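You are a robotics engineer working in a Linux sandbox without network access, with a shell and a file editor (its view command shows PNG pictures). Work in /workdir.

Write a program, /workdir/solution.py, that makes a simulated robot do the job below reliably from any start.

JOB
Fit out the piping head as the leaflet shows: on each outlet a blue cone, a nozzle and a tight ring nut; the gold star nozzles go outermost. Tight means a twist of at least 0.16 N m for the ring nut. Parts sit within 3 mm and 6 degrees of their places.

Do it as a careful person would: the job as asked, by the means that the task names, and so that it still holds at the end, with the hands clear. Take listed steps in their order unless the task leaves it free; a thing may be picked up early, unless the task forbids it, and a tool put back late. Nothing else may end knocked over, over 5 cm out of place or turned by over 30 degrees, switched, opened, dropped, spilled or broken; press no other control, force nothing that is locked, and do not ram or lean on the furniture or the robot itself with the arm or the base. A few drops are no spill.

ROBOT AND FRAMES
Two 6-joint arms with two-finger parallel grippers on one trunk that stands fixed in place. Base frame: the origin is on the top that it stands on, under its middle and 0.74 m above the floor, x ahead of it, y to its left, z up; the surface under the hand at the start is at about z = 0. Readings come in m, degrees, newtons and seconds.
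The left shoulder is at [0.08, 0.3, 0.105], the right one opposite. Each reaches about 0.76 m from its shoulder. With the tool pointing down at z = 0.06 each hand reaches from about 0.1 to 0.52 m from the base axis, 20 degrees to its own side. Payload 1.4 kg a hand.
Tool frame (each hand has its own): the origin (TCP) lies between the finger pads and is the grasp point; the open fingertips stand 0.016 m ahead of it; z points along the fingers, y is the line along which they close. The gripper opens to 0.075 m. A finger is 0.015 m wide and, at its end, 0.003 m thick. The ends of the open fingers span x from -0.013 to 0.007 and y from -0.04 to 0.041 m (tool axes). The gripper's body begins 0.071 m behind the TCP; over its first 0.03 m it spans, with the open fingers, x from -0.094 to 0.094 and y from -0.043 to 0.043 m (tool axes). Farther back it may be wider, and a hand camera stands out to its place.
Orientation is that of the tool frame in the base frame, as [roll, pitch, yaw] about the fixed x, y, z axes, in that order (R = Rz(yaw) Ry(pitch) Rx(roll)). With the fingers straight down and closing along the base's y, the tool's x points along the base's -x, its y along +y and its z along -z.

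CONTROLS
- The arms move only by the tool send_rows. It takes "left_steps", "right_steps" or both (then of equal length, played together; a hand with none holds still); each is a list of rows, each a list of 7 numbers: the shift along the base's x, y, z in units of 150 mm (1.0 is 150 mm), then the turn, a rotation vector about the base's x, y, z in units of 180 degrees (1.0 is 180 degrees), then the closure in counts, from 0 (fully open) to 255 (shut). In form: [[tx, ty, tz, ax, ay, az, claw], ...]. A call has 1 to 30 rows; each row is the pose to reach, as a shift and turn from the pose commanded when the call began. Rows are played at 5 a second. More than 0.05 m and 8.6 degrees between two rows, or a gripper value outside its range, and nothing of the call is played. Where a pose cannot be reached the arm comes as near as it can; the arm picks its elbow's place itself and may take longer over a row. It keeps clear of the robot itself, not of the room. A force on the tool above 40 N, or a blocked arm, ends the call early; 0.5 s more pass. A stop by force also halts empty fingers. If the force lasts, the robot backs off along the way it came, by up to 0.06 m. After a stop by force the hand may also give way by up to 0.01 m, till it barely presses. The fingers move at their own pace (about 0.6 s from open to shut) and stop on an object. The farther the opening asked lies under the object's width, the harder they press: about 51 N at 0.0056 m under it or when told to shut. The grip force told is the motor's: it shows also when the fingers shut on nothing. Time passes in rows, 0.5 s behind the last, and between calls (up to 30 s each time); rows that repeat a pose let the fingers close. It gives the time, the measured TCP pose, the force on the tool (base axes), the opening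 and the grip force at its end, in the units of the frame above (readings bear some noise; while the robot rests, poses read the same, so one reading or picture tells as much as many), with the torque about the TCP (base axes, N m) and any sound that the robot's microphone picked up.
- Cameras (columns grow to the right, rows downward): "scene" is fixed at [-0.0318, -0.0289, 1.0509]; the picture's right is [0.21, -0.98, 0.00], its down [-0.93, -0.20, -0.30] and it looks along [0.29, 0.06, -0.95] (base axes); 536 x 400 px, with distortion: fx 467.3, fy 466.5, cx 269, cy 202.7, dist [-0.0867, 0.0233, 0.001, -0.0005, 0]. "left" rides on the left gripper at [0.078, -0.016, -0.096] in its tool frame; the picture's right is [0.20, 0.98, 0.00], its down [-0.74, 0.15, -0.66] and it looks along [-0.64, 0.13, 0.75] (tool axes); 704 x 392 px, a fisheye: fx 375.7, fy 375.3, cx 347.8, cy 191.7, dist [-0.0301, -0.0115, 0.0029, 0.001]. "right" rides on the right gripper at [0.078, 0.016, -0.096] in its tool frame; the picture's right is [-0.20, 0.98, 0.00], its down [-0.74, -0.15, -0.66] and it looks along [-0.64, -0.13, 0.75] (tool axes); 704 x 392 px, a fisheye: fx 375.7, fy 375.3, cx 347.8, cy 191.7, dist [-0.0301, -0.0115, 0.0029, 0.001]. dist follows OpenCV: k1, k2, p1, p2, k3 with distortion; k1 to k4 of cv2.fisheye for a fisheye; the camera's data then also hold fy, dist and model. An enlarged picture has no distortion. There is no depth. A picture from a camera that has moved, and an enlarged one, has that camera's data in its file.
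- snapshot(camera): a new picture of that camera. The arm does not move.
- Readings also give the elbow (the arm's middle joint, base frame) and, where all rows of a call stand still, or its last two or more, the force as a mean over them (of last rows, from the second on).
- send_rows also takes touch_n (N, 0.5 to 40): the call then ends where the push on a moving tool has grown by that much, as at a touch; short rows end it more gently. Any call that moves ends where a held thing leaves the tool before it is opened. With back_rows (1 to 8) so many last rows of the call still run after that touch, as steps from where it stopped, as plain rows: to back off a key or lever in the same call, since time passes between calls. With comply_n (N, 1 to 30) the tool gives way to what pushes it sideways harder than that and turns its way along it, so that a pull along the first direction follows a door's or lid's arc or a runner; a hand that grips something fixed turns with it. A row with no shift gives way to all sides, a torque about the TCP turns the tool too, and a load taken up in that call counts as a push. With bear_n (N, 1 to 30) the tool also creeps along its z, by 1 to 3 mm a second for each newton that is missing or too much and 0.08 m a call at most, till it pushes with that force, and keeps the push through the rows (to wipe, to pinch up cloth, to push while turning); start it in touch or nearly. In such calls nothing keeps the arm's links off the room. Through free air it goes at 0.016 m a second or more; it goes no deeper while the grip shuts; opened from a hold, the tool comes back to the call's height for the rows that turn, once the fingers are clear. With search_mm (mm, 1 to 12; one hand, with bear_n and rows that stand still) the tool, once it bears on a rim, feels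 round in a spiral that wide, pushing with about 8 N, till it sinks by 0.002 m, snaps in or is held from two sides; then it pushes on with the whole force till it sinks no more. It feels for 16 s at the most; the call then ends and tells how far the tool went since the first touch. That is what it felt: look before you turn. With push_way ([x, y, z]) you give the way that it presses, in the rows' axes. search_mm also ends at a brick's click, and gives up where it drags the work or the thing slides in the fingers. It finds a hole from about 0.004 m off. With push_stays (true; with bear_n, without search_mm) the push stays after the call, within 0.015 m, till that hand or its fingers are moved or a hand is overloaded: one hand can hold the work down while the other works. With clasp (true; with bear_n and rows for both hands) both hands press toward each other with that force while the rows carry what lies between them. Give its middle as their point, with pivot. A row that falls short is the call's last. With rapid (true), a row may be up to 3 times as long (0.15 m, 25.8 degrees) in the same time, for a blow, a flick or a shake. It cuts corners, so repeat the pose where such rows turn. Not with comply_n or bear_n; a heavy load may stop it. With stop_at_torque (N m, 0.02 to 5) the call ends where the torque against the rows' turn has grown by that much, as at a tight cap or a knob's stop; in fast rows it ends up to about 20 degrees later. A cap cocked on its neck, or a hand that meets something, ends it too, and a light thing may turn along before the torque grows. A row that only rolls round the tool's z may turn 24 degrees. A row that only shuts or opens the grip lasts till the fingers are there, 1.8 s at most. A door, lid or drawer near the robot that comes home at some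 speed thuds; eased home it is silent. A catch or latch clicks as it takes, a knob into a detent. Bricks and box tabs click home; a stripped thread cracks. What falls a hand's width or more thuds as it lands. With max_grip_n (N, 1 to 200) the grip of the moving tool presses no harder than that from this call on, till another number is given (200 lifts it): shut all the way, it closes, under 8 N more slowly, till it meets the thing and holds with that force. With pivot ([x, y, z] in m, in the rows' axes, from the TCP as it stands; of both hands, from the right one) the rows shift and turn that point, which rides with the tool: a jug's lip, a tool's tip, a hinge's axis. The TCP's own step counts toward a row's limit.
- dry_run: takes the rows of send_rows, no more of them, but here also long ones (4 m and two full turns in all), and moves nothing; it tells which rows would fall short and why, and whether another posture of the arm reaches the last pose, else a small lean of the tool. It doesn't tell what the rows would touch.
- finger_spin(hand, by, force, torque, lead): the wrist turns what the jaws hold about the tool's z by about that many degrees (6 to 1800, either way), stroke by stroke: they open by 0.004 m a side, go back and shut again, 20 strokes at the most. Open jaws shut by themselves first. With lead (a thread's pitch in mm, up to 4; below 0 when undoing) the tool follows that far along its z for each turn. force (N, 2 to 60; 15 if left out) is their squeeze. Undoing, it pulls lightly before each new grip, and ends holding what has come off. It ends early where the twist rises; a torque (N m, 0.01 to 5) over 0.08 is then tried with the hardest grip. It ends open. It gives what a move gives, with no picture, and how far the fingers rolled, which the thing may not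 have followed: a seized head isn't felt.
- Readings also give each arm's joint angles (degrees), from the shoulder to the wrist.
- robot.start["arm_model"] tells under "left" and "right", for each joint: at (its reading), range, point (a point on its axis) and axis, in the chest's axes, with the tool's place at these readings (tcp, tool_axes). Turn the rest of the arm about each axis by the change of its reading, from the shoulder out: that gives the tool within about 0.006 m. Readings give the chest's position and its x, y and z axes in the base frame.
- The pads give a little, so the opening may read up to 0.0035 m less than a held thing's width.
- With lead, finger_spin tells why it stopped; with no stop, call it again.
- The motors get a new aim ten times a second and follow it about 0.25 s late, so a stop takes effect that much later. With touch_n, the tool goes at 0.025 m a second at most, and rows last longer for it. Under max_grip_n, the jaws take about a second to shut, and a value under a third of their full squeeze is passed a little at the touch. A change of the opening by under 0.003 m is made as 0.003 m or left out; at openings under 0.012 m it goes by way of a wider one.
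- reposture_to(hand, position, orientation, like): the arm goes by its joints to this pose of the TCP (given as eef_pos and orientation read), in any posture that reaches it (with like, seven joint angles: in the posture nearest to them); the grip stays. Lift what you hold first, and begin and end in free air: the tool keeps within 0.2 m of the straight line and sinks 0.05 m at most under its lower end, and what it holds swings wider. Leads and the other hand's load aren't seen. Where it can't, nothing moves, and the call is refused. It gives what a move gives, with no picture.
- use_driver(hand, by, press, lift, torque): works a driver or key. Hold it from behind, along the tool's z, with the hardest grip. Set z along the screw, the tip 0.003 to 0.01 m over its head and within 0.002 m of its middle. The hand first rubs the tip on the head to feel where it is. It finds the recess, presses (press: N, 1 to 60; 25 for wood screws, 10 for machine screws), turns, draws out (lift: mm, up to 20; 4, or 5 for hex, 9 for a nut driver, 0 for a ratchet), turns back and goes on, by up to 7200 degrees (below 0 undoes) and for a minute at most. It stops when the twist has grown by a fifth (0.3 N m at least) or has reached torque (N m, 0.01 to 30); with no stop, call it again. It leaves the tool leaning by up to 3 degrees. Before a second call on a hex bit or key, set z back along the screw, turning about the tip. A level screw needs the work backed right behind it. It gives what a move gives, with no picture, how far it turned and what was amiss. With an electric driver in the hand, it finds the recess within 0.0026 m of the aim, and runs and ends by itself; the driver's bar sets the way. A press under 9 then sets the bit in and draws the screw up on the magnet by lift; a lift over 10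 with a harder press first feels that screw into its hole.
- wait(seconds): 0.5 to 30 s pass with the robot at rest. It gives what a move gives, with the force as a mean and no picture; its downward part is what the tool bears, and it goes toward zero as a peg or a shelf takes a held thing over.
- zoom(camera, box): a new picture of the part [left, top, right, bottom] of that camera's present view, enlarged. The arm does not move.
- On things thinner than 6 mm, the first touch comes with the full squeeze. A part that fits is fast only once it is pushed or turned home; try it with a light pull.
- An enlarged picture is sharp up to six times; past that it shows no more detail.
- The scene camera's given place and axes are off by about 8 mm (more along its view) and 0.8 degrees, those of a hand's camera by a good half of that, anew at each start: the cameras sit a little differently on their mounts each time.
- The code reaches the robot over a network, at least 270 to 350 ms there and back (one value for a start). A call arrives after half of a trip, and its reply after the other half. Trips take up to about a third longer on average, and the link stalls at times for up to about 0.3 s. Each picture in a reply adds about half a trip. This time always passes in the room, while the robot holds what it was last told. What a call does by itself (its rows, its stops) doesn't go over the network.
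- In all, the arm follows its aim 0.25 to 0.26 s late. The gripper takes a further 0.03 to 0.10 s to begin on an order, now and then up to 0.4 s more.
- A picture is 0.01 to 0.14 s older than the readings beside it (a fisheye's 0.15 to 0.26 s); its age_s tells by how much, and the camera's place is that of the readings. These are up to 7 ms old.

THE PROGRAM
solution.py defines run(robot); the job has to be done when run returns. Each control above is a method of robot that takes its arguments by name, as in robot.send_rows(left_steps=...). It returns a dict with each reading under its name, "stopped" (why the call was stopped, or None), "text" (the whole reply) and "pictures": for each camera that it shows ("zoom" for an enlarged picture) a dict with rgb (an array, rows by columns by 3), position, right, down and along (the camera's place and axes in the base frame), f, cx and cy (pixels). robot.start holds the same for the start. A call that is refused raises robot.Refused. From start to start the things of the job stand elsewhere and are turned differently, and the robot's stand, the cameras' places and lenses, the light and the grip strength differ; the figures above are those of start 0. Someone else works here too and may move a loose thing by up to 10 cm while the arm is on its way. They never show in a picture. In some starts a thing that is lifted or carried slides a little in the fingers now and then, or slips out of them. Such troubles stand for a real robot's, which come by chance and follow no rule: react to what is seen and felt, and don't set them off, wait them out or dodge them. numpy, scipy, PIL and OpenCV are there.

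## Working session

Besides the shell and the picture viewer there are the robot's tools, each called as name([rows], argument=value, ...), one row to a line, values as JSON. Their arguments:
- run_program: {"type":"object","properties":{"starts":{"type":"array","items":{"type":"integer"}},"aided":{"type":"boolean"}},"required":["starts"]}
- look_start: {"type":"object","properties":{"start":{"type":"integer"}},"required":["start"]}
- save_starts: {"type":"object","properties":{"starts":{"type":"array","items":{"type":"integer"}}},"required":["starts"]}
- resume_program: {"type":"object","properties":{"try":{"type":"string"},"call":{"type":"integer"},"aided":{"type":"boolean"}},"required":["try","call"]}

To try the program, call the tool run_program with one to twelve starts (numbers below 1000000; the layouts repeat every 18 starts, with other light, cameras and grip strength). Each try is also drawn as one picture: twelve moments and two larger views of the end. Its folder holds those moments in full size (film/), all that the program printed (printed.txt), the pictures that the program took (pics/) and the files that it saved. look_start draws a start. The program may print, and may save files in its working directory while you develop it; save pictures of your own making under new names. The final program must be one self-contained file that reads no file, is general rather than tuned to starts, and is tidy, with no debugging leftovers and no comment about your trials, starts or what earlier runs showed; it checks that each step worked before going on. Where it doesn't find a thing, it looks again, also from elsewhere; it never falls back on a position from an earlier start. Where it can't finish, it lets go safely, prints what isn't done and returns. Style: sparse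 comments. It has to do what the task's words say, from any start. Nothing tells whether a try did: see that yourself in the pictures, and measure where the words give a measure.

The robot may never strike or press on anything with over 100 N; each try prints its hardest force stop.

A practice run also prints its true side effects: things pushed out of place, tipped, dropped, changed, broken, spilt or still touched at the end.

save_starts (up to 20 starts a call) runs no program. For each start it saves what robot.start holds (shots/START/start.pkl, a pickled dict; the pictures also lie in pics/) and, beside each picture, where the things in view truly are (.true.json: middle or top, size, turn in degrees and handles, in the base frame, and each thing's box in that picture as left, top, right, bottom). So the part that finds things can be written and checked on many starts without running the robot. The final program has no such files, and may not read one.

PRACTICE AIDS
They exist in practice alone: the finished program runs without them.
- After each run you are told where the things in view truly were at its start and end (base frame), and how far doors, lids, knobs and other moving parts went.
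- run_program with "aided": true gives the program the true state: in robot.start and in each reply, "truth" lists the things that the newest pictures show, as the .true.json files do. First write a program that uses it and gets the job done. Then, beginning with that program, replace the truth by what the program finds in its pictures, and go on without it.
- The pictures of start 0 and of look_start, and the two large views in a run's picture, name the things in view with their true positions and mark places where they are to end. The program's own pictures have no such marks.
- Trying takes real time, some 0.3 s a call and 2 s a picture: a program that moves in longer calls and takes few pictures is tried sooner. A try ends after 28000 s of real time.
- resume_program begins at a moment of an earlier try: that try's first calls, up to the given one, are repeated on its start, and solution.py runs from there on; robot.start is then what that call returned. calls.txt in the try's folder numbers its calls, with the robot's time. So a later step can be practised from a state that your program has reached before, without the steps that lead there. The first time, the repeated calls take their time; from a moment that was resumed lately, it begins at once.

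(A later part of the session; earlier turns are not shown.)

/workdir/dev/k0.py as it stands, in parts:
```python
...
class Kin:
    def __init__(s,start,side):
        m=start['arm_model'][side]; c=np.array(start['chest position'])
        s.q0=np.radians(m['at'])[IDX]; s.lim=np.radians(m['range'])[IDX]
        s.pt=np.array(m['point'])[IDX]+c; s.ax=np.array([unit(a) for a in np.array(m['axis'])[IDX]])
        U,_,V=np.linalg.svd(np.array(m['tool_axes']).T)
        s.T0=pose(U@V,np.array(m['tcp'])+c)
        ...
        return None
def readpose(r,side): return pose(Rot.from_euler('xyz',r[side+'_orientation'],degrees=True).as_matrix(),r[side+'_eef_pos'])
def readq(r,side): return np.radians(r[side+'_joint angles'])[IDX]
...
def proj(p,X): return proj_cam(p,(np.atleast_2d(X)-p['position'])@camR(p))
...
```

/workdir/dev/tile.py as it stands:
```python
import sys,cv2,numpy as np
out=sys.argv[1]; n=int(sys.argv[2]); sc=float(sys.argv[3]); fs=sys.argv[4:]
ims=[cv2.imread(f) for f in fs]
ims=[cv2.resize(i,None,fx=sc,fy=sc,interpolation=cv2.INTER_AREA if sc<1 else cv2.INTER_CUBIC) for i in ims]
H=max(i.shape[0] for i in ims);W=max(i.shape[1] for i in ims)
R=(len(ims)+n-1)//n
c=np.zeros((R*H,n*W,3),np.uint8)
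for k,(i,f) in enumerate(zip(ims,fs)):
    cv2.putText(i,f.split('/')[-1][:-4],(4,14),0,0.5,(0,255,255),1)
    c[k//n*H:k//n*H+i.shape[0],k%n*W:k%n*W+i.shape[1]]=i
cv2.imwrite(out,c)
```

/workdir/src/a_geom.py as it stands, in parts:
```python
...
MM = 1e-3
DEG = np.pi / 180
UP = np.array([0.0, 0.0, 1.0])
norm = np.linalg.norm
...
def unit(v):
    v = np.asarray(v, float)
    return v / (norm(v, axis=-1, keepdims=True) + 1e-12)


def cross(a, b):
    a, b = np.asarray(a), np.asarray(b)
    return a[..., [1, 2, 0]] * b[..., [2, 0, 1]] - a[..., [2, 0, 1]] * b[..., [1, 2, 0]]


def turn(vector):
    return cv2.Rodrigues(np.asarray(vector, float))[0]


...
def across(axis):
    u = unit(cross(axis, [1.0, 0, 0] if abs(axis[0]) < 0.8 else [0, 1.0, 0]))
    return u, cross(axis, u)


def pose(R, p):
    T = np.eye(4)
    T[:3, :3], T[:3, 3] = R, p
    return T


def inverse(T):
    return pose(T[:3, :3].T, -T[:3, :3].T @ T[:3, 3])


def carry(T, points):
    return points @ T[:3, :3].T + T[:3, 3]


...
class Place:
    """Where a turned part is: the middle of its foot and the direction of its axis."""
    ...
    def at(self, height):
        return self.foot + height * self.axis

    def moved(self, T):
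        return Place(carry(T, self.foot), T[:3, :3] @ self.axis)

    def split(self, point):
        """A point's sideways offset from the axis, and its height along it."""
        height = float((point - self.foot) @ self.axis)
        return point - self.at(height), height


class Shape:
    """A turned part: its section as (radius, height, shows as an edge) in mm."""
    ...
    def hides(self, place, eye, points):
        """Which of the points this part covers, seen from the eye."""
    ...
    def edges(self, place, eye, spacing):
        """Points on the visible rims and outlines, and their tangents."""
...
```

run_program(starts=[6,4,5,15])

```text
start 6: the program ran to its end; ended at 216 s after 114 calls; force stops 0; side effects: none; picture: runs/006_start6/film.png
truly, at the start (base frame, m): piping head middle [0.172, 0.011, 0.034], turned 103.0 degrees; blue cone middle [0.269, 0.296, 0.027], turned -16.0 degrees; star nozzle middle [0.333, 0.031, 0.035], turned -173.0 degrees; blue cone middle [0.14, 0.21, 0.013], turned -116.0 degrees; plain nozzle middle [0.482, 0.066, 0.035], turned 149.0 degrees; blue cone middle [0.299, -0.091, 0.027], turned 146.0 degrees; plain nozzle middle [0.479, 0.009, 0.035], turned 40.0 degrees; blue cone middle [0.286, -0.149, 0.027], turned -177.0 degrees; star nozzle middle [0.325, 0.155, 0.035], turned -107.0 degrees; ring nut middle [0.334, 0.354, 0.021], turned -148.0 degrees; ring nut middle [0.39, 0.09, 0.021], turned 105.0 degrees; ring nut middle [0.417, -0.09, 0.021], turned 147.0 degrees; ring nut middle [0.417, -0.306, 0.021], turned 11.0 degrees; nozzle board middle [0.335, -0.007, 0.011], turned -91.0 degrees; piping head leaflet middle [0.615, 0.03, 0.133], turned -90.0 degrees
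truly, at the end (base frame, m): piping head middle [0.172, 0.011, 0.034], turned 103.0 degrees; blue cone middle [0.269, 0.296, 0.027], turned -16.0 degrees; star nozzle middle [0.333, 0.031, 0.035], turned -173.0 degrees; blue cone middle [0.14, 0.21, 0.013], turned -116.0 degrees; plain nozzle middle [0.482, 0.066, 0.035], turned 149.0 degrees; blue cone middle [0.299, -0.091, 0.027], turned 146.0 degrees; plain nozzle middle [0.479, 0.009, 0.035], turned 40.0 degrees; blue cone middle [0.286, -0.149, 0.027], turned -177.0 degrees; star nozzle middle [0.325, 0.155, 0.035], turned -107.0 degrees; ring nut middle [0.334, 0.354, 0.021], turned -148.0 degrees; ring nut middle [0.39, 0.09, 0.021], turned 105.0 degrees; ring nut middle [0.417, -0.09, 0.021], turned 147.0 degrees; ring nut middle [0.417, -0.306, 0.021], turned 11.0 degrees
!! None ['left hand out of reach, approached as far as the arm can: row 1 (row 1: joint 4 at its end (1 is at the shoulder); short by 0.007 m and 3.0 degrees)']

start 4: the program ran to its end; ended at 207 s after 102 calls; force stops 0; side effects: none; picture: runs/006_start4/film.png
truly, at the start (base frame, m): piping head middle [0.226, 0.101, 0.036], turned -90.0 degrees; blue cone middle [0.115, 0.358, 0.013], turned -150.0 degrees; star nozzle middle [0.367, 0.048, 0.035], turned -178.0 degrees; blue cone middle [0.102, 0.419, 0.013], turned 33.0 degrees; plain nozzle middle [0.393, -0.084, 0.035], turned -28.0 degrees; blue cone middle [0.153, 0.025, 0.027], turned 15.0 degrees; plain nozzle middle [0.398, 0.287, 0.035], turned -9.0 degrees; blue cone middle [0.251, -0.206, 0.027], turned -108.0 degrees; star nozzle middle [0.425, 0.235, 0.035], turned 124.0 degrees; ring nut middle [0.369, 0.384, 0.021], turned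 -80.0 degrees; ring nut middle [0.349, 0.178, 0.021], turned 39.0 degrees; ring nut middle [0.315, 0.013, 0.021], turned -3.0 degrees; ring nut middle [0.343, -0.3, 0.017], turned -33.0 degrees; nozzle board middle [0.301, 0.101, 0.011], turned -90.0 degrees; piping head leaflet middle [0.565, 0.08, 0.133], turned -90.0 degrees
truly, at the end (base frame, m): piping head middle [0.226, 0.101, 0.036], turned -90.0 degrees; blue cone middle [0.115, 0.358, 0.013], turned -150.0 degrees; star nozzle middle [0.367, 0.048, 0.035], turned -178.0 degrees; blue cone middle [0.102, 0.419, 0.013], turned 33.0 degrees; plain nozzle middle [0.393, -0.084, 0.035], turned -28.0 degrees; blue cone middle [0.153, 0.025, 0.027], turned 15.0 degrees; plain nozzle middle [0.398, 0.287, 0.035], turned -9.0 degrees; blue cone middle [0.251, -0.206, 0.027], turned -108.0 degrees; star nozzle middle [0.425, 0.235, 0.035], turned 124.0 degrees; ring nut middle [0.369, 0.384, 0.021], turned -80.0 degrees; ring nut middle [0.349, 0.178, 0.021], turned 39.0 degrees; ring nut middle [0.315, 0.013, 0.021], turned -3.0 degrees; ring nut middle [0.343, -0.3, 0.017], turned -33.0 degrees
!! None ['left hand out of reach, approached as far as the arm can: row 1 (row 1: joint 4 at its end (1 is at the shoulder); short by 0.007 m and 3.0 degrees)']

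start 5: the program ran to its end; ended at 204 s after 102 calls; force stops 0; side effects: none; picture: runs/006_start5/film.png
truly, at the start (base frame, m): piping head middle [0.219, -0.095, 0.036], turned 113.0 degrees; blue cone middle [0.189, 0.115, 0.027], turned 60.0 degrees; star nozzle middle [0.419, -0.038, 0.035], turned 175.0 degrees; blue cone middle [0.194, 0.203, 0.027], turned 95.0 degrees; plain nozzle middle [0.37, -0.103, 0.035], turned 165.0 degrees; blue cone middle [0.308, -0.302, 0.027], turned 64.0 degrees; plain nozzle middle [0.455, -0.133, 0.035], turned -71.0 degrees; blue cone middle [0.253, -0.351, 0.027], turned 149.0 degrees; star nozzle middle [0.45, 0.076, 0.035], turned 76.0 degrees; ring nut middle [0.416, 0.263, 0.021], turned -68.0 degrees; ring nut middle [0.381, 0.094, 0.021], turned 5.0 degrees; ring nut middle [0.45, -0.204, 0.021], turned -27.0 degrees; ring nut middle [0.412, -0.464, 0.021], turned 39.0 degrees; nozzle board middle [0.335, -0.118, 0.011], turned -90.0 degrees; piping head leaflet middle [0.611, -0.109, 0.133], turned -90.0 degrees
truly, at the end (base frame, m): piping head middle [0.219, -0.095, 0.036], turned 113.0 degrees; blue cone middle [0.189, 0.115, 0.027], turned 60.0 degrees; star nozzle middle [0.419, -0.038, 0.035], turned 175.0 degrees; blue cone middle [0.194, 0.203, 0.027], turned 95.0 degrees; plain nozzle middle [0.37, -0.103, 0.035], turned 165.0 degrees; blue cone middle [0.308, -0.302, 0.027], turned 64.0 degrees; plain nozzle middle [0.455, -0.133, 0.035], turned -71.0 degrees; blue cone middle [0.253, -0.351, 0.027], turned 149.0 degrees; star nozzle middle [0.45, 0.076, 0.035], turned 76.0 degrees; ring nut middle [0.416, 0.263, 0.021], turned -68.0 degrees; ring nut middle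 [0.381, 0.094, 0.021], turned 5.0 degrees; ring nut middle [0.45, -0.204, 0.021], turned -27.0 degrees; ring nut middle [0.412, -0.464, 0.021], turned 39.0 degrees
!! None ['left hand out of reach, approached as far as the arm can: row 1 (row 1: joint 4 at its end (1 is at the shoulder); short by 0.005 m and 2.0 degrees)']

start 15: the program ran to its end; ended at 215 s after 102 calls; force stops 0; side effects: none; picture: runs/006_start15/film.png
truly, at the start (base frame, m): piping head middle [0.26, -0.02, 0.036], turned -90.0 degrees; star nozzle middle [0.481, -0.135, 0.035], turned -54.0 degrees; blue cone middle [0.144, 0.034, 0.013], turned -142.0 degrees; plain nozzle middle [0.475, -0.073, 0.035], turned 8.0 degrees; blue cone middle [0.262, -0.263, 0.027], turned -123.0 degrees; plain nozzle middle [0.414, -0.174, 0.035], turned 74.0 degrees; blue cone middle [0.138, -0.106, 0.013], turned -154.0 degrees; star nozzle middle [0.387, 0.073, 0.035], turned -55.0 degrees; ring nut middle [0.371, 0.317, 0.021], turned -177.0 degrees; ring nut middle [0.454, 0.015, 0.021], turned 17.0 degrees; ring nut middle [0.351, -0.174, 0.021], turned 147.0 degrees; ring nut middle [0.406, -0.327, 0.021], turned -86.0 degrees; nozzle board middle [0.335, -0.02, 0.011], turned -90.0 degrees; piping head leaflet middle [0.62, -0.04, 0.133], turned -91.0 degrees
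truly, at the end (base frame, m): piping head middle [0.26, -0.02, 0.036], turned -90.0 degrees; blue cone middle [0.168, 0.25, 0.015], turned -69.0 degrees; star nozzle middle [0.481, -0.135, 0.035], turned -54.0 degrees; blue cone middle [0.144, 0.034, 0.013], turned -142.0 degrees; plain nozzle middle [0.475, -0.073, 0.035], turned 8.0 degrees; blue cone middle [0.262, -0.263, 0.027], turned -123.0 degrees; plain nozzle middle [0.414, -0.174, 0.035], turned 74.0 degrees; blue cone middle [0.138, -0.106, 0.013], turned -154.0 degrees; star nozzle middle [0.387, 0.073, 0.035], turned -55.0 degrees; ring nut middle [0.371, 0.317, 0.021], turned -177.0 degrees; ring nut middle [0.454, 0.015, 0.021], turned 17.0 degrees; ring nut middle [0.351, -0.174, 0.021], turned 147.0 degrees; ring nut middle [0.406, -0.327, 0.021], turned -86.0 degrees
```

```bash
ls /workdir/runs; df -h /workdir | tail -1
```

```text
002_start1
003_start0
004_start0
004_start9
005_start8
006_start15
006_start4
006_start5
006_start6
/dev/vda        252G  1.8G   80G   3% /
```

```bash
cd /workdir; cat > dev/hand.py <<'E'
import sys,pickle; sys.path.insert(0,'dev')
from k0 import *
L=pickle.load(open('runs/006_start6/log.pkl','rb'))
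H=[l for l in L if l[0]=='hand']
out=[]
for k,(_,q,T,p) in enumerate(H):
    if k%2: continue
    S=2.6
    a,z=np.meshgrid(np.arange(-110,110,1/S),np.arange(-270,35,1/S))
    P=np.c_[0*a.ravel()-10,a.ravel(),z.ravel()] if k<4 else np.c_[a.ravel(),0*a.ravel(),z.ravel()]
    ims=[]
    for pp in (p,H[k+1][3]):
        u=proj(pp,P/1000@T[:3,:3].T+T[:3,3]).astype('f4').reshape(a.shape+(2,))
        ims.append(cv2.remap(pp['rgb'][:,:,::-1],u[...,0],u[...,1],cv2.INTER_CUBIC))
    m=cv2.erode((ims[1].sum(2)>0).astype('u1'),np.ones((7,7)))>0;im=np.where(m[...,None],ims[1],ims[0]);im=(255*(im/255)**0.6).astype('u1')
    for g in range(-100,101,20):
        cv2.putText(im,str(g),(int((g+110)*S)-12,12),0,0.4,(255,0,0))
        for h in range(-260,21,20): cv2.circle(im,(int((g+110)*S),int((h+270)*S)),1,(0,255,0),-1)
    for h in range(-260,21,20): cv2.putText(im,str(h),(0,int((h+270)*S)+4),0,0.4,(255,0,0))
    out.append(im);print(T[:3,:3].T@(p['position']-T[:3,3]))
cv2.imwrite('v/a.png',np.hstack(out))
E
python3 dev/hand.py; P=runs/006_start4/pics;  python3 dev/tile.py v/b.png 3 0.75 $P/*zoom.png $(ls $P/*left.png | sed -n '2,5p') $(ls $P/*right.png | sed -n '4,5p')
```

```text
[-0.8199293   0.00639927 -0.00299006]
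[-0.81685444  0.00682835  0.00766372]
[0.00630452 0.82270303 0.03525944]
```

View /workdir/v/a.png

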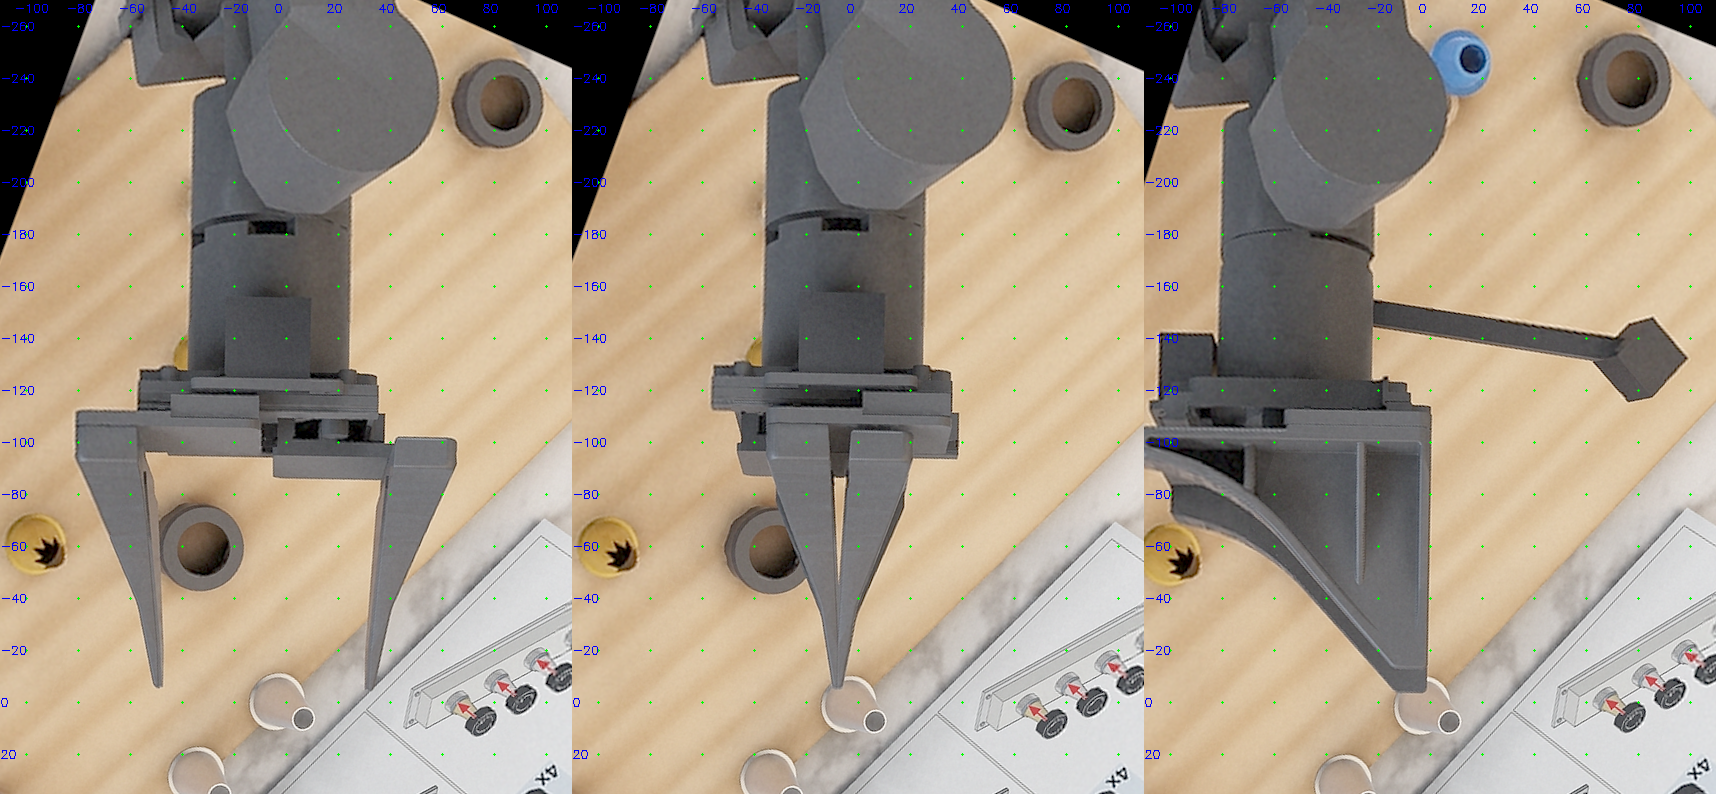

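View /workdir/v/b.png

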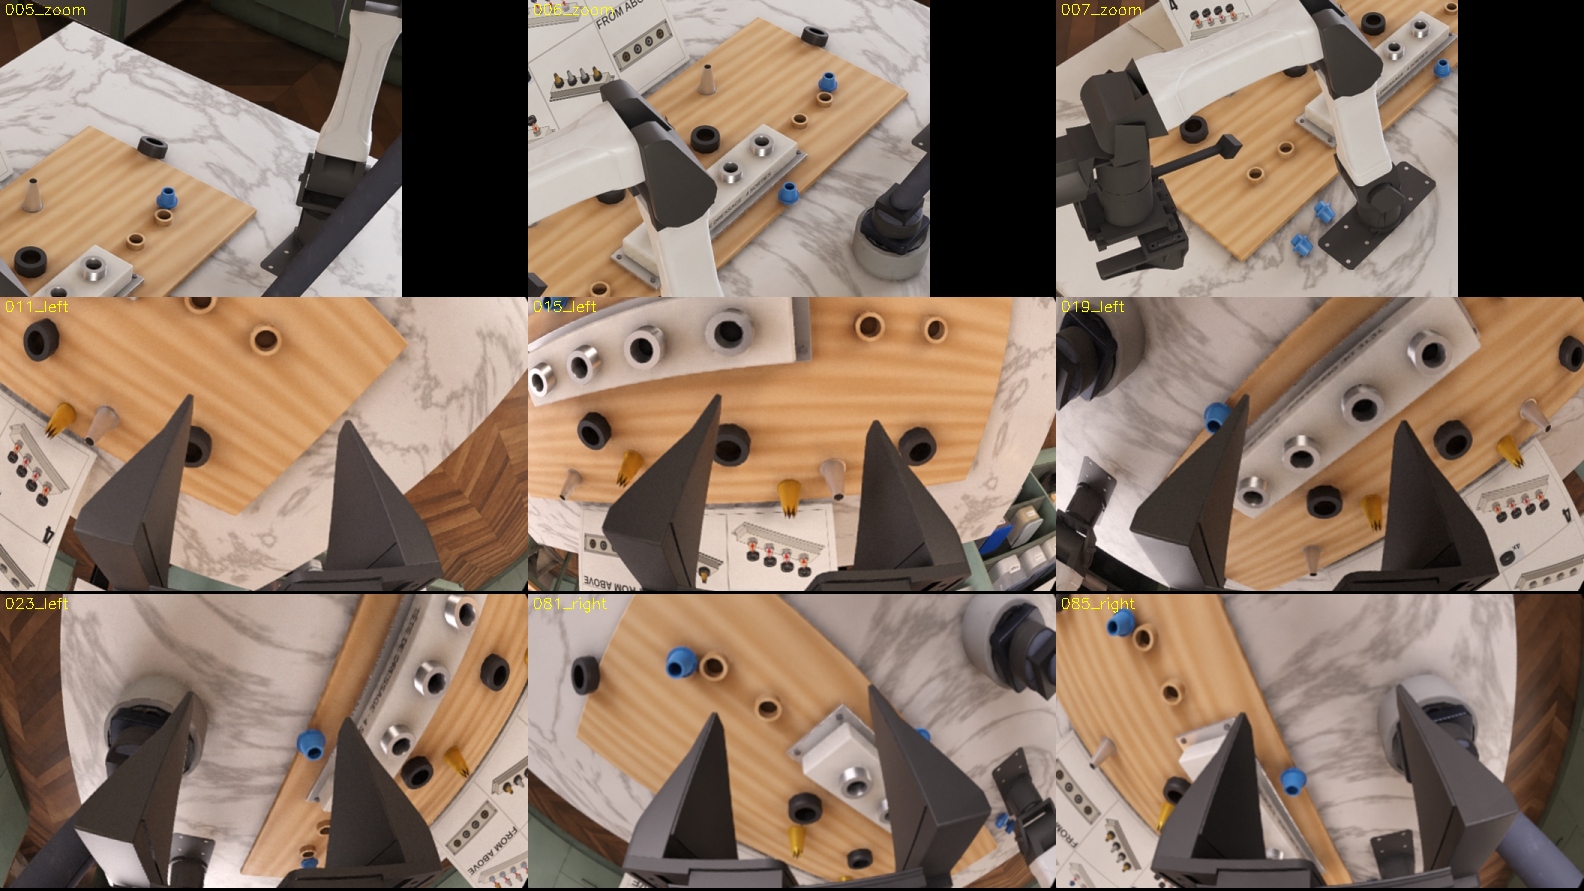

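```bash
cd /workdir
cat >> src/a_geom.py <<'E'
    def rest_height(self, tilt):
        """How high the middle stands over the ground at this tilt."""
        return -np.min((self.z - self.middle) * np.cos(tilt) - self.r * np.sin(tilt))


SHAPES = {
    "cone": Shape([(6.75, 0, 1), (7.8, 0, 1), (9, 2, 0), (9, 10, 0), (15, 10, 1), (15, 13, 1), (11.6, 13, 1),
                   (9, 29, 1), (6.75, 29, 1), (6.75, 0, 0)], [1, 2, 4, 6]),
    "plain": Shape([(12.4, 0, 1), (15, 0, 1), (15, 1.5, 1), (13.05, 1.5, 1), (6, 45, 1), (5.3, 45, 1),
                    (12.4, 0, 0)], [3]),
    "star": Shape([(12.4, 0, 1), (15, 0, 1), (15, 1.5, 1), (13.05, 1.5, 1), (8.53, 33, 1), (7.3, 45, 0),
                   (0, 45, 0), (12.4, 0, 0)], [3]),
    "nut": Shape([(17.5, 0, 1), (21.8, 0, 1), (21.8, 14, 0), (22, 14, 1), (21, 18, 1), (13.76, 18, 1),
                  (13.76, 15.2, 1), (17.5, 15.2, 0), (17.5, 0, 0)], [1]),
    "outlet": Shape([(16.8, -13, 1), (16.8, -2, 0), (16, -1.9, 0), (16, 0, 1), (10.42, 0, 1), (10.42, -13, 0)], [0]),
    "holder": Shape([(13.5, 0, 1), (13.5, 10.5, 1), (10, 10.5, 1), (10, 0, 0)], [0]),
}
REST_TILTS = {"cone": (110, 55, 180), "plain": (101,), "star": (100,), "nut": (180, 25, 90)}
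BOARD_TOP = 12 * MM
OUTLET_GAP = 60 * MM
TIP = 16 * MM

E
cat > src/b_vision.py <<'E'

# ---------------------------------------------------------------- vision

class Fingers:
    """The jaws, as something that covers a part of the hand camera's view."""

    def __init__(self, tool, opening):
        self.to_tool = inverse(tool)
        half = opening / 2 / MM
        self.solids = [np.array([(1, 0, 0, 7), (0, 0, 1, 17), (0, -s, 0, 0.3 - half), (-1, 0, 0.97, 23),
                                 (0, s, 0.27, half + 9)]) for s in (1, -1)]
        self.solids.append(np.array([(1, 0, 0, 8), (0, 0, 1, -66.0)]))

    def hide(self, eye, points):
        P, E = carry(self.to_tool, points) / MM, carry(self.to_tool, eye) / MM
        hidden = np.zeros(len(P), bool)
        for faces in self.solids:
            rate = (E - P) @ faces[:, :3].T + 1e-9
            t = (faces[:, 3] - P @ faces[:, :3].T) / rate
            hidden |= np.where(rate < 0, t, 0).max(1, initial=0) < np.where(rate > 0, t, 1).min(1, initial=1)
        return hidden


class View:
    """A picture with its lens and the best known pose of its camera."""

    def __init__(self, picture, T, fingers=None, source=None):
        self.rgb = np.asarray(picture["rgb"])
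        self.focal = np.array([picture["f"], picture.get("fy", picture["f"])], float)
        self.centre = np.array([picture["cx"], picture["cy"]], float)
        self.model, self.dist = picture.get("model"), np.array(picture.get("dist", ()), float)
        self.size = np.array(self.rgb.shape[1::-1])
        self.T, self.fingers, self.source = T, fingers, source
        self.levels = {}

    @property
    def eye(self):
        return self.T[:3, 3]

    def project(self, points):
        X = (np.atleast_2d(points) - self.eye) @ self.T[:3, :3]
        k = self.dist
        if self.model == "fisheye":
            r = np.hypot(X[:, 0], X[:, 1]) + 1e-12
            t = np.arctan2(r, X[:, 2])
            flat = X[:, :2] * (t * np.polyval([*k[::-1], 1], t * t) / r)[:, None]
        else:
            flat = X[:, :2] / np.maximum(X[:, 2:], 1e-3)
            if self.model == "radial":
                r2 = (flat ** 2).sum(1, keepdims=True)
                flat = flat * (1 + k[0] * r2 + k[1] * r2 ** 2 + 2 * flat @ k[[3, 2], None]) + r2 * k[[3, 2]]
        return flat * self.focal + self.centre

    def rays(self, pixels):
        flat = (np.atleast_2d(pixels) - self.centre) / self.focal
        if self.model == "fisheye":
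            flat = cv2.fisheye.undistortPoints(flat[None], np.eye(3), self.dist)[0]
        elif self.model == "radial":
            flat = cv2.undistortPoints(flat[:, None], np.eye(3), self.dist)[:, 0]
        return unit(np.c_[flat, np.ones(len(flat))]) @ self.T[:3, :3].T

    def onto(self, pixels, height):
        """Where the pixels' rays meet a level plane."""
        rays = self.rays(pixels)
        return self.eye + rays * (height - self.eye[2]) / np.minimum(rays[:, 2:], -1e-3)

    def scale(self, point):
        return self.focal[0] / norm(point - self.eye)

    def shows(self, points, border=3):
        pixels = self.project(points)
        seen = ((pixels >= border) & (pixels < self.size - border)).all(1)
        if self.fingers:
            seen &= ~self.fingers.hide(self.eye, np.atleast_2d(points))
        return seen

    def level(self, shrink):
        """The picture made smaller, and its edge directions as doubled angles."""
        if shrink not in self.levels:
            image = self.rgb.astype(np.float32)
            if shrink > 1:
                image = cv2.resize(image, None, fx=1 / shrink, fy=1 / shrink, interpolation=cv2.INTER_AREA)
            soft = cv2.GaussianBlur(np.log(image + 25), (0, 0), 0.9)
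            gx, gy = cv2.Sobel(soft, -1, 1, 0) / 8, cv2.Sobel(soft, -1, 0, 1) / 8
            xx, yy, xy = (np.einsum("ijk,ijk->ij", a, b) for a, b in ((gx, gx), (gy, gy), (gx, gy)))
            field = np.dstack([xx - yy, 2 * xy]) / (xx + yy + 0.035 ** 2)[..., None]
            self.levels[shrink] = cv2.GaussianBlur(image, (0, 0), 0.6), field
        return self.levels[shrink]

    def outline(self, shape, place, covers, spacing):
        """The part's visible edge points, their pixels and normals, and the share that is in view."""
        points, tangents = shape.edges(place, self.eye, spacing)
        seen = self.shows(points)
        for other, where in covers:
            seen &= ~other.hides(where, self.eye, points)
        points, tangents = points[seen], tangents[seen]
        pixels = self.project(points)
        along = unit(self.project(points + 1e-4 * tangents) - pixels)
        return points, pixels, along[:, ::-1] * [-1, 1], seen.mean()

    def colour(self, points):
        points = points[self.shows(points)]
        if not len(points):
            return np.full(3, np.nan)
        u, v = np.round(self.project(points)).astype(int).T
        return np.median(self.rgb[v, u], axis=0) + 1.0


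class Fit:
    """A part's place as measured in one view."""

    def __init__(self, view, kind, place, quality, share):
        self.view, self.kind, self.quality, self.share = view, kind, quality, share
        self.local = place.moved(inverse(view.T))

    @property
    def place(self):
        return self.local.moved(self.view.T)

    @property
    def middle(self):
        return self.place.at(SHAPES[self.kind].middle)

    @property
    def pixels(self):
        return SHAPES[self.kind].radius * self.view.scale(self.middle)


def match(view, shape, guess, reach, depth, covers=()):
    """Slides and scales the part's outline over the picture; gives the best score and place."""
    middle = guess.at(shape.middle)
    scale = view.scale(middle)
    shrink = max(1, int(round(scale * 0.9 * MM)))
    _, pixels, normals, _ = view.outline(shape, guess, covers, 3 * MM)
    if len(pixels) < 12:
        return -1.0, guess
    field = view.level(shrink)[1]
    centre = view.project(middle)[0]
    origin = np.round((centre + 0.5) / shrink - 0.5)
    span = int(reach * scale / shrink) + 1
    half = int(np.abs(pixels - centre).max() * (1 + depth) / shrink) + span + 3
    patch = cv2.warpAffine(field, np.c_[np.eye(2), half - origin], (2 * half + 1,) * 2, flags=cv2.INTER_NEAREST)
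    windows = np.lib.stride_tricks.sliding_window_view(patch, (2 * span + 1,) * 2, axis=(0, 1))
    doubled = np.c_[normals[:, 0] ** 2 - normals[:, 1] ** 2, 2 * normals.prod(1)].astype(np.float32)
    best = (-1.0, guess)
    steps = int(round(depth / 0.04))
    for size in 1 + 0.04 * np.arange(-steps, steps + 1):
        u, v = np.round((pixels - centre) * size / shrink + half - span).astype(int).T
        score = np.tensordot(doubled, windows[v, u], 2) / len(u)
        if score.max() > best[0]:
            row, column = np.unravel_index(score.argmax(), score.shape)
            ray = view.rays((origin + [column - span, row - span] + 0.5) * shrink - 0.5)[0]
            found = view.eye + ray * norm(middle - view.eye) / size
            best = (float(score.max()), Place(guess.foot + found - middle, guess.axis))
    return best


def edge_peaks(image, pixels, normals, span, keep=4):
    """The strongest edges along each normal: their offsets, and strengths from 0 to 1."""
    steps = np.arange(-span - 2, span + 3)
    lanes = [pixels[:, None] + side * normals[:, None, ::-1] * [-1, 1] + steps[:, None] * normals[:, None]
             for side in (-1.2, 0, 1.2)]
    a, b, c = (cv2.remap(image, lane.astype(np.float32), None, cv2.INTER_CUBIC, borderMode=cv2.BORDER_REPLICATE)
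               for lane in lanes)
    profile = (a + b + c) / 3
    slope = norm(profile[:, 2:] - profile[:, :-2], axis=2) / 2
    before, here, after = slope[:, :-2], slope[:, 1:-1], slope[:, 2:]
    sideways = norm(c - a, axis=2)[:, 2:-2] / 2.4
    floor = 1.2 + profile.mean(2)[:, 2:-2] / 60
    strength = here ** 2 / (here ** 2 + floor ** 2 + 4 * sideways ** 2) * ((here >= before) & (here > after))
    offset = steps[2:-2] + np.clip(0.5 * (before - after) / (before - 2 * here + after - 1e-6), -0.5, 0.5)
    top = np.argsort(-strength, axis=1)[:, :keep]
    return np.take_along_axis(offset, top, 1), np.take_along_axis(strength, top, 1)


def refine(view, kind, place, covers=(), lean=6 * DEG):
    """Pulls the part's outline onto the picture's edges, from many starts at once."""
    shape = SHAPES[kind]
    rng = np.random.default_rng(0)
    first_axis = place.axis
    for starts, reach, spacing, coarse in ((32, 3.0, 2.0, 0.3), (16, 1.2, 1.2, 0.12), (1, 0.4, 0.7, 0.05)):
        middle = place.at(shape.middle)
        shrink = max(1, int(view.scale(middle) * coarse * MM))
        per_mm = view.scale(middle) * MM / shrink
        points, pixels, normals, share = view.outline(shape, place, covers, max(spacing, 1.5 / per_mm) * MM)
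        if len(points) < 15:
            return None
        span = max(2, int(reach * per_mm))
        offsets, strengths = edge_peaks(view.level(shrink)[0], (pixels + 0.5) / shrink - 0.5, normals, span)

        # One unit of each of the five moves shifts the outline by about a millimetre.
        sight = middle - view.eye
        shifts = np.array([*across(unit(sight)), sight / shape.radius]) * MM
        turns = np.array(across(place.axis)) * 4 * DEG
        moves = [*shifts, *(cross(t, points - middle) for t in turns)]
        J = np.array([((view.project(points + 0.01 * m) - pixels) * normals).sum(1) for m in moves]).T * 100 / shrink
        stiffness = np.diag([0.01, 0.01, 0.05] + [2 * (4 * DEG / lean) ** 2] * 2)
        rest = np.r_[0, 0, 0, turns @ cross(place.axis, first_axis) / (4 * DEG) ** 2]
        x = rng.normal(0, reach / 3.5, (starts, 5)) * (np.arange(starts) > 0)[:, None]
        outer = (J[:, :, None] * J[:, None]).reshape(-1, 25)
        for sigma in np.geomspace(max(0.7, reach * per_mm / 4), 0.6, 10):
            miss = offsets - (x @ J.T)[..., None]
            weights = strengths * np.exp(-0.5 * (miss / sigma) ** 2)
            support = weights.max(2)
            weights /= weights.sum(2, keepdims=True) + 0.25
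            H = (weights.sum(2) @ outer).reshape(-1, 5, 5) + stiffness
            x = x + np.linalg.solve(H, ((weights * miss).sum(2) @ J + (rest - x) @ stiffness)[..., None])[..., 0]
        best = np.argmax(support.sum(1) - ((x - rest) ** 2) @ np.diag(stiffness))
        axis = turn(x[best, 3:] @ turns) @ place.axis
        place = Place(middle + x[best, :3] @ shifts - shape.middle * axis, axis)
    return Fit(view, kind, place, float(support[0].mean()), share)


def appearance(fit):
    """The colours of the part's wall, of its bore's mouth and of what lies around it."""
    shape, place, view = SHAPES[fit.kind], fit.place, fit.view
    toward = unit(place.split(view.eye)[0])
    t = np.linspace(-1.2, 1.2, 9)[:, None]
    front = np.cos(t) * toward + np.sin(t) * cross(place.axis, toward)
    i = shape.limbs[-1]
    wall = np.vstack([place.at(np.interp(s, (0, 1), shape.z[i:i + 2])) + np.interp(s, (0, 1), shape.r[i:i + 2])
                      * 0.93 * front for s in (0.3, 0.5, 0.7, 0.9)])
    t = np.linspace(0, 2 * np.pi, 24)[:, None]
    u, v = across(unit(fit.middle - view.eye))
    circle = np.cos(t) * u + np.sin(t) * v
    return (view.colour(wall), view.colour(place.at(shape.height) + 1.5 * MM * circle),
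            view.colour(fit.middle + 32 * MM * circle))


def is_blue(rgb):
    return (rgb[..., 2] > 1.35 * rgb[..., 0] + 8) & (rgb[..., 2] > 1.08 * rgb[..., 1])


def is_gold(rgb):
    return (rgb[..., 2] * rgb[..., 0] < 0.62 * rgb[..., 1] ** 2) & (rgb[..., 0] > np.maximum(rgb[..., 1], 60))


def looks_right(fit):
    wall, mouth, around = appearance(fit)
    if fit.kind == "cone":
        return bool(is_blue(wall))
    if fit.kind == "star":
        return bool(is_gold(wall))
    black = wall.max() < 0.5 * around.max() and wall.max() < 1.9 * wall.min() + 10
    if fit.kind == "nut":
        return bool(black)
    hollow = fit.place.axis[2] < 0.5 or not mouth.max() > 0.7 * around.max()
    return bool(hollow and not is_blue(wall) and not is_gold(wall) and wall.max() > 0.3 * around.max())


def track(view, kind, guess, reach=8 * MM, depth=0.08, covers=(), lean=6 * DEG):
    """Measures a part that is known to be about there."""
    score, place = match(view, SHAPES[kind], guess, reach, depth, covers)
    return refine(view, kind, place, covers, lean) if score > 0.1 else None


def search(view, kind, middle, axes, reach=10 * MM, depth=0.12):
    """Measures a part whose axis may be any of the given ones."""
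    shape = SHAPES[kind]
    rough = [match(view, shape, Place(middle - shape.middle * a, a), reach, depth) for a in axes]
    rough.sort(key=lambda found: -found[0])
    fits = [refine(view, kind, place, lean=15 * DEG) for score, place in rough[:5] if score > 0.25]
    return max((f for f in fits if f and looks_right(f)), key=lambda f: f.quality, default=None)


def fallen_axes(kind):
    axes = []
    for tilt in np.radians(REST_TILTS[kind]):
        for t in np.linspace(0, 2 * np.pi, max(1, int(22 * np.sin(tilt))), endpoint=False):
            axes.append(np.array([np.sin(tilt) * np.cos(t), np.sin(tilt) * np.sin(t), np.cos(tilt)]))
    return axes


def on_bench(points):
    return (points[..., 0] > -0.05) & (points[..., 0] < 0.6) & (np.abs(points[..., 1]) < 0.7)


def blobs(view, mask, height, smallest, largest):
    """The middles of the mask's patches that have this area in square mm, at the given height."""
    _, _, stats, centres = cv2.connectedComponentsWithStats(mask.astype(np.uint8))
    if len(stats) < 2:
        return []
    points = view.onto(centres[1:], height)
    areas = stats[1:, cv2.CC_STAT_AREA] * (norm(points - view.eye, axis=1) / view.focal[0] / MM) ** 2
    return points[(areas > smallest) & (areas < largest) & (stats[1:, cv2.CC_STAT_AREA] > 7) & on_bench(points)]


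def detect(view, kinds=tuple(SHAPES)):
    """All parts that can be made out in a view."""
    rgb = cv2.GaussianBlur(view.rgb.astype(np.float32), (0, 0), 0.7)
    free = np.ones(rgb.shape[:2], bool)
    if view.fingers:
        grid = np.mgrid[2:view.size[1]:4, 2:view.size[0]:4]
        hidden = view.fingers.hide(view.eye, view.eye + 0.4 * view.rays(grid[::-1].reshape(2, -1).T))
        hidden = cv2.dilate(hidden.reshape(grid.shape[1:]).astype(np.uint8), np.ones((2, 2)))
        free = cv2.resize(hidden, tuple(view.size), interpolation=cv2.INTER_NEAREST) == 0
    value = rgb.max(2)
    blue = is_blue(rgb) & free
    bright = cv2.blur(cv2.morphologyEx(value, cv2.MORPH_CLOSE, np.ones((45, 45))), (15, 15))
    holes = (value < 0.5 * bright) & free & ~blue
    black = (value < 0.47 * np.percentile(value[free], 70)) & free & ~blue
    seeds = {"cone": (blue, 22, 150, 1800, 0), "star": (is_gold(rgb) & free, 28, 120, 1800, 0),
             "nut": (black, 21, 500, 3800, 0), "plain": (holes, 57, 15, 160, 22.5),
             "outlet": (holes, 60, 60, 520, 6.5), "holder": (holes, 22, 60, 480, 5)}
    fits = []
    for kind in kinds:
        mask, height, smallest, largest, drop = seeds[kind]
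        for point in blobs(view, mask, height * MM, smallest, largest):
            middle = point - drop * MM * UP
            if view.scale(middle) < 0.75 / MM:
                continue
            fit = search(view, kind, middle, [UP], reach=(4 if drop else 12) * MM)
            if not drop and (fit is None or fit.quality < 0.55):
                fallen = search(view, kind, middle, fallen_axes(kind))
                if fallen and (fit is None or fallen.quality > fit.quality + 0.05):
                    fit = fallen
            if fit and fit.quality > 0.3 and fit.share > 0.6:
                fits.append(fit)
    kept = []
    for fit in sorted(fits, key=lambda f: -f.quality):
        if all(norm(view.project(fit.middle) - view.project(k.middle)) > 0.8 * k.pixels for k in kept):
            kept.append(fit)
    return kept


def fingertips(views):
    """The rays, in the camera's axes, to the tips of the open fingers."""
    view = views[0]
    value = np.max([v.rgb.max(2) for v in views], axis=0).astype(np.float32)
    tool = inverse(view.fingers.to_tool)
    rays = []
    for tip in FINGERTIPS:
        pixel, back = view.project(carry(tool, np.array([tip, tip - [5 * MM, 0, 20 * MM]])))
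        patch = cv2.resize(cv2.getRectSubPix(value, (81, 81), tuple(pixel)), None, fx=3, fy=3)
        dark = patch < (np.percentile(patch, 2) + np.percentile(patch, 70)) / 2
        _, labels, stats, _ = cv2.connectedComponentsWithStats(dark.astype(np.uint8))
        finger = np.argwhere(labels == 1 + stats[1:, cv2.CC_STAT_AREA].argmax())[:, ::-1]
        ahead = finger @ unit(pixel - back)
        rays.append(view.rays(pixel + (finger[ahead > ahead.max() - 9].mean(0) - 121) / 3)[0] @ view.T[:3, :3])
    return np.array(rays)


FINGERTIPS = np.array([[3.5, -39, 15], [3.5, 39, 15]]) * MM

E
cat > dev/lib.py <<'E'
import sys,pickle,json,glob,time,os
for f in sorted(glob.glob('/workdir/src/[a-y]_*.py')): exec(compile(open(f).read(),f,'exec'))
np.set_printoptions(precision=2,suppress=True,linewidth=200)
def truth(s):
    seen={}
    for c in ('scene','left','right'):
        for t in json.load(open(f'/workdir/shots/{s%18}/pics/000_{c}.true.json'))['things']: seen[(t['name'],tuple(t['centre']))]=t
    return list(seen.values())
NAMES={'blue cone':'cone','plain nozzle':'plain','star nozzle':'star','ring nut':'nut'}
def campose(p):
    U,_,V=np.linalg.svd(np.array([p['right'],p['down'],p['along']]).T);return pose(U@V,p['position'])
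def rdpose(r,side): return pose(Rotation.from_euler('xyz',r[side+'_orientation'],degrees=True).as_matrix(),r[side+'_eef_pos'])
def draw(view,fits,label=True):
    im=view.rgb[:,:,::-1].copy()
    for f in fits:
        if f is None: continue
        u=view.outline(SHAPES[f.kind],f.place,(),max(1e-3,3/view.scale(f.middle)))[1]
        for a in u: cv2.circle(im,(int(a[0]*8),int(a[1]*8)),4,(0,255,0),-1,cv2.LINE_AA,3)
        if label and len(u): cv2.putText(im,f'{f.kind[0]}{f.quality:.2f}',tuple((u.min(0)+[0,-2]).astype(int).tolist()),0,0.55,(0,0,255),2)
    return im
def tile(ims,n,out,sc=1):
    ims=[cv2.resize(i,None,fx=sc,fy=sc,interpolation=cv2.INTER_AREA) for i in ims]
    H=max(i.shape[0] for i in ims);W=max(i.shape[1] for i in ims);c=np.zeros(((len(ims)+n-1)//n*H,n*W,3),np.uint8)
    for k,i in enumerate(ims): c[k//n*H:k//n*H+i.shape[0],k%n*W:k%n*W+i.shape[1]]=i
    cv2.imwrite(out,c)
E
cat > dev/det.py <<'E'
exec(open('dev/lib.py').read())
for side in ('left','right'):
    P=[]
    for s in range(18):
        st=pickle.load(open(f'shots/{s}/start.pkl','rb'));p=st['pictures'][side];T=rdpose(st,side);M=inverse(T)@campose(p)
        r=fingertips([View(p,campose(p),Fingers(T,0.075))])@M[:3,:3].T
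        P.append((M[:3,3]+r*((0.015-M[2,3])/r[:,2:]))[:,:2].ravel()*1000)
    print(side,M[:3,3]*1000,np.median(P,0),np.std(P,0))
OUT={}
for s in (4,5,6,15):
    L=pickle.load(open(f'runs/006_start{s}/log.pkl','rb'));st=L[0][1];t=time.time()
    M={side:inverse(rdpose(st,side))@campose(st['pictures'][side]) for side in ('left','right')}
    ims=[];OUT[s]=[];last={};V={'left':[],'right':[]}
    for l in L:
        if l[0]=='move': last[l[1]]=l
        if l[0]=='scene': v=View(l[1],campose(l[1]));src=('scene',None,None,None)
        elif l[0]=='pic': v=View(l[3],campose(l[3]),Fingers(campose(l[3])@inverse(M[l[1]]),0.075));src=(l[1],l[2],last[l[1]][2],last[l[1]][3]);V[l[1]].append(v)
        else: continue
        F=detect(v);ims.append(draw(v,F));OUT[s].append((src,v.T,[(f.kind,f.local.foot,f.local.axis,f.quality,f.share,f.pixels) for f in F]))
    print(s,len(ims),time.time()-t);OUT[s]=(OUT[s],{k:fingertips(v[:4]) for k,v in V.items()},M)
    tile(ims[1:8]+ims[23:27]+ims[9:10],3,f'v/d{s}.png',0.8)
pickle.dump(OUT,open('dev/det.pkl','wb'))
E
python3 dev/det.py
```

```text
left [ 77.85 -16.88 -96.28] [  3.22 -39.61   3.57  38.65] [4.75 4.35 4.15 2.33]
right [ 77.86  15.02 -97.17] [  6.79 -38.05   6.72  40.89] [3.87 5.34 5.55 4.48]
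4 42 28.330905199050903
5 42 28.193780660629272
6 42 22.644197940826416
15 42 27.004603385925293
```

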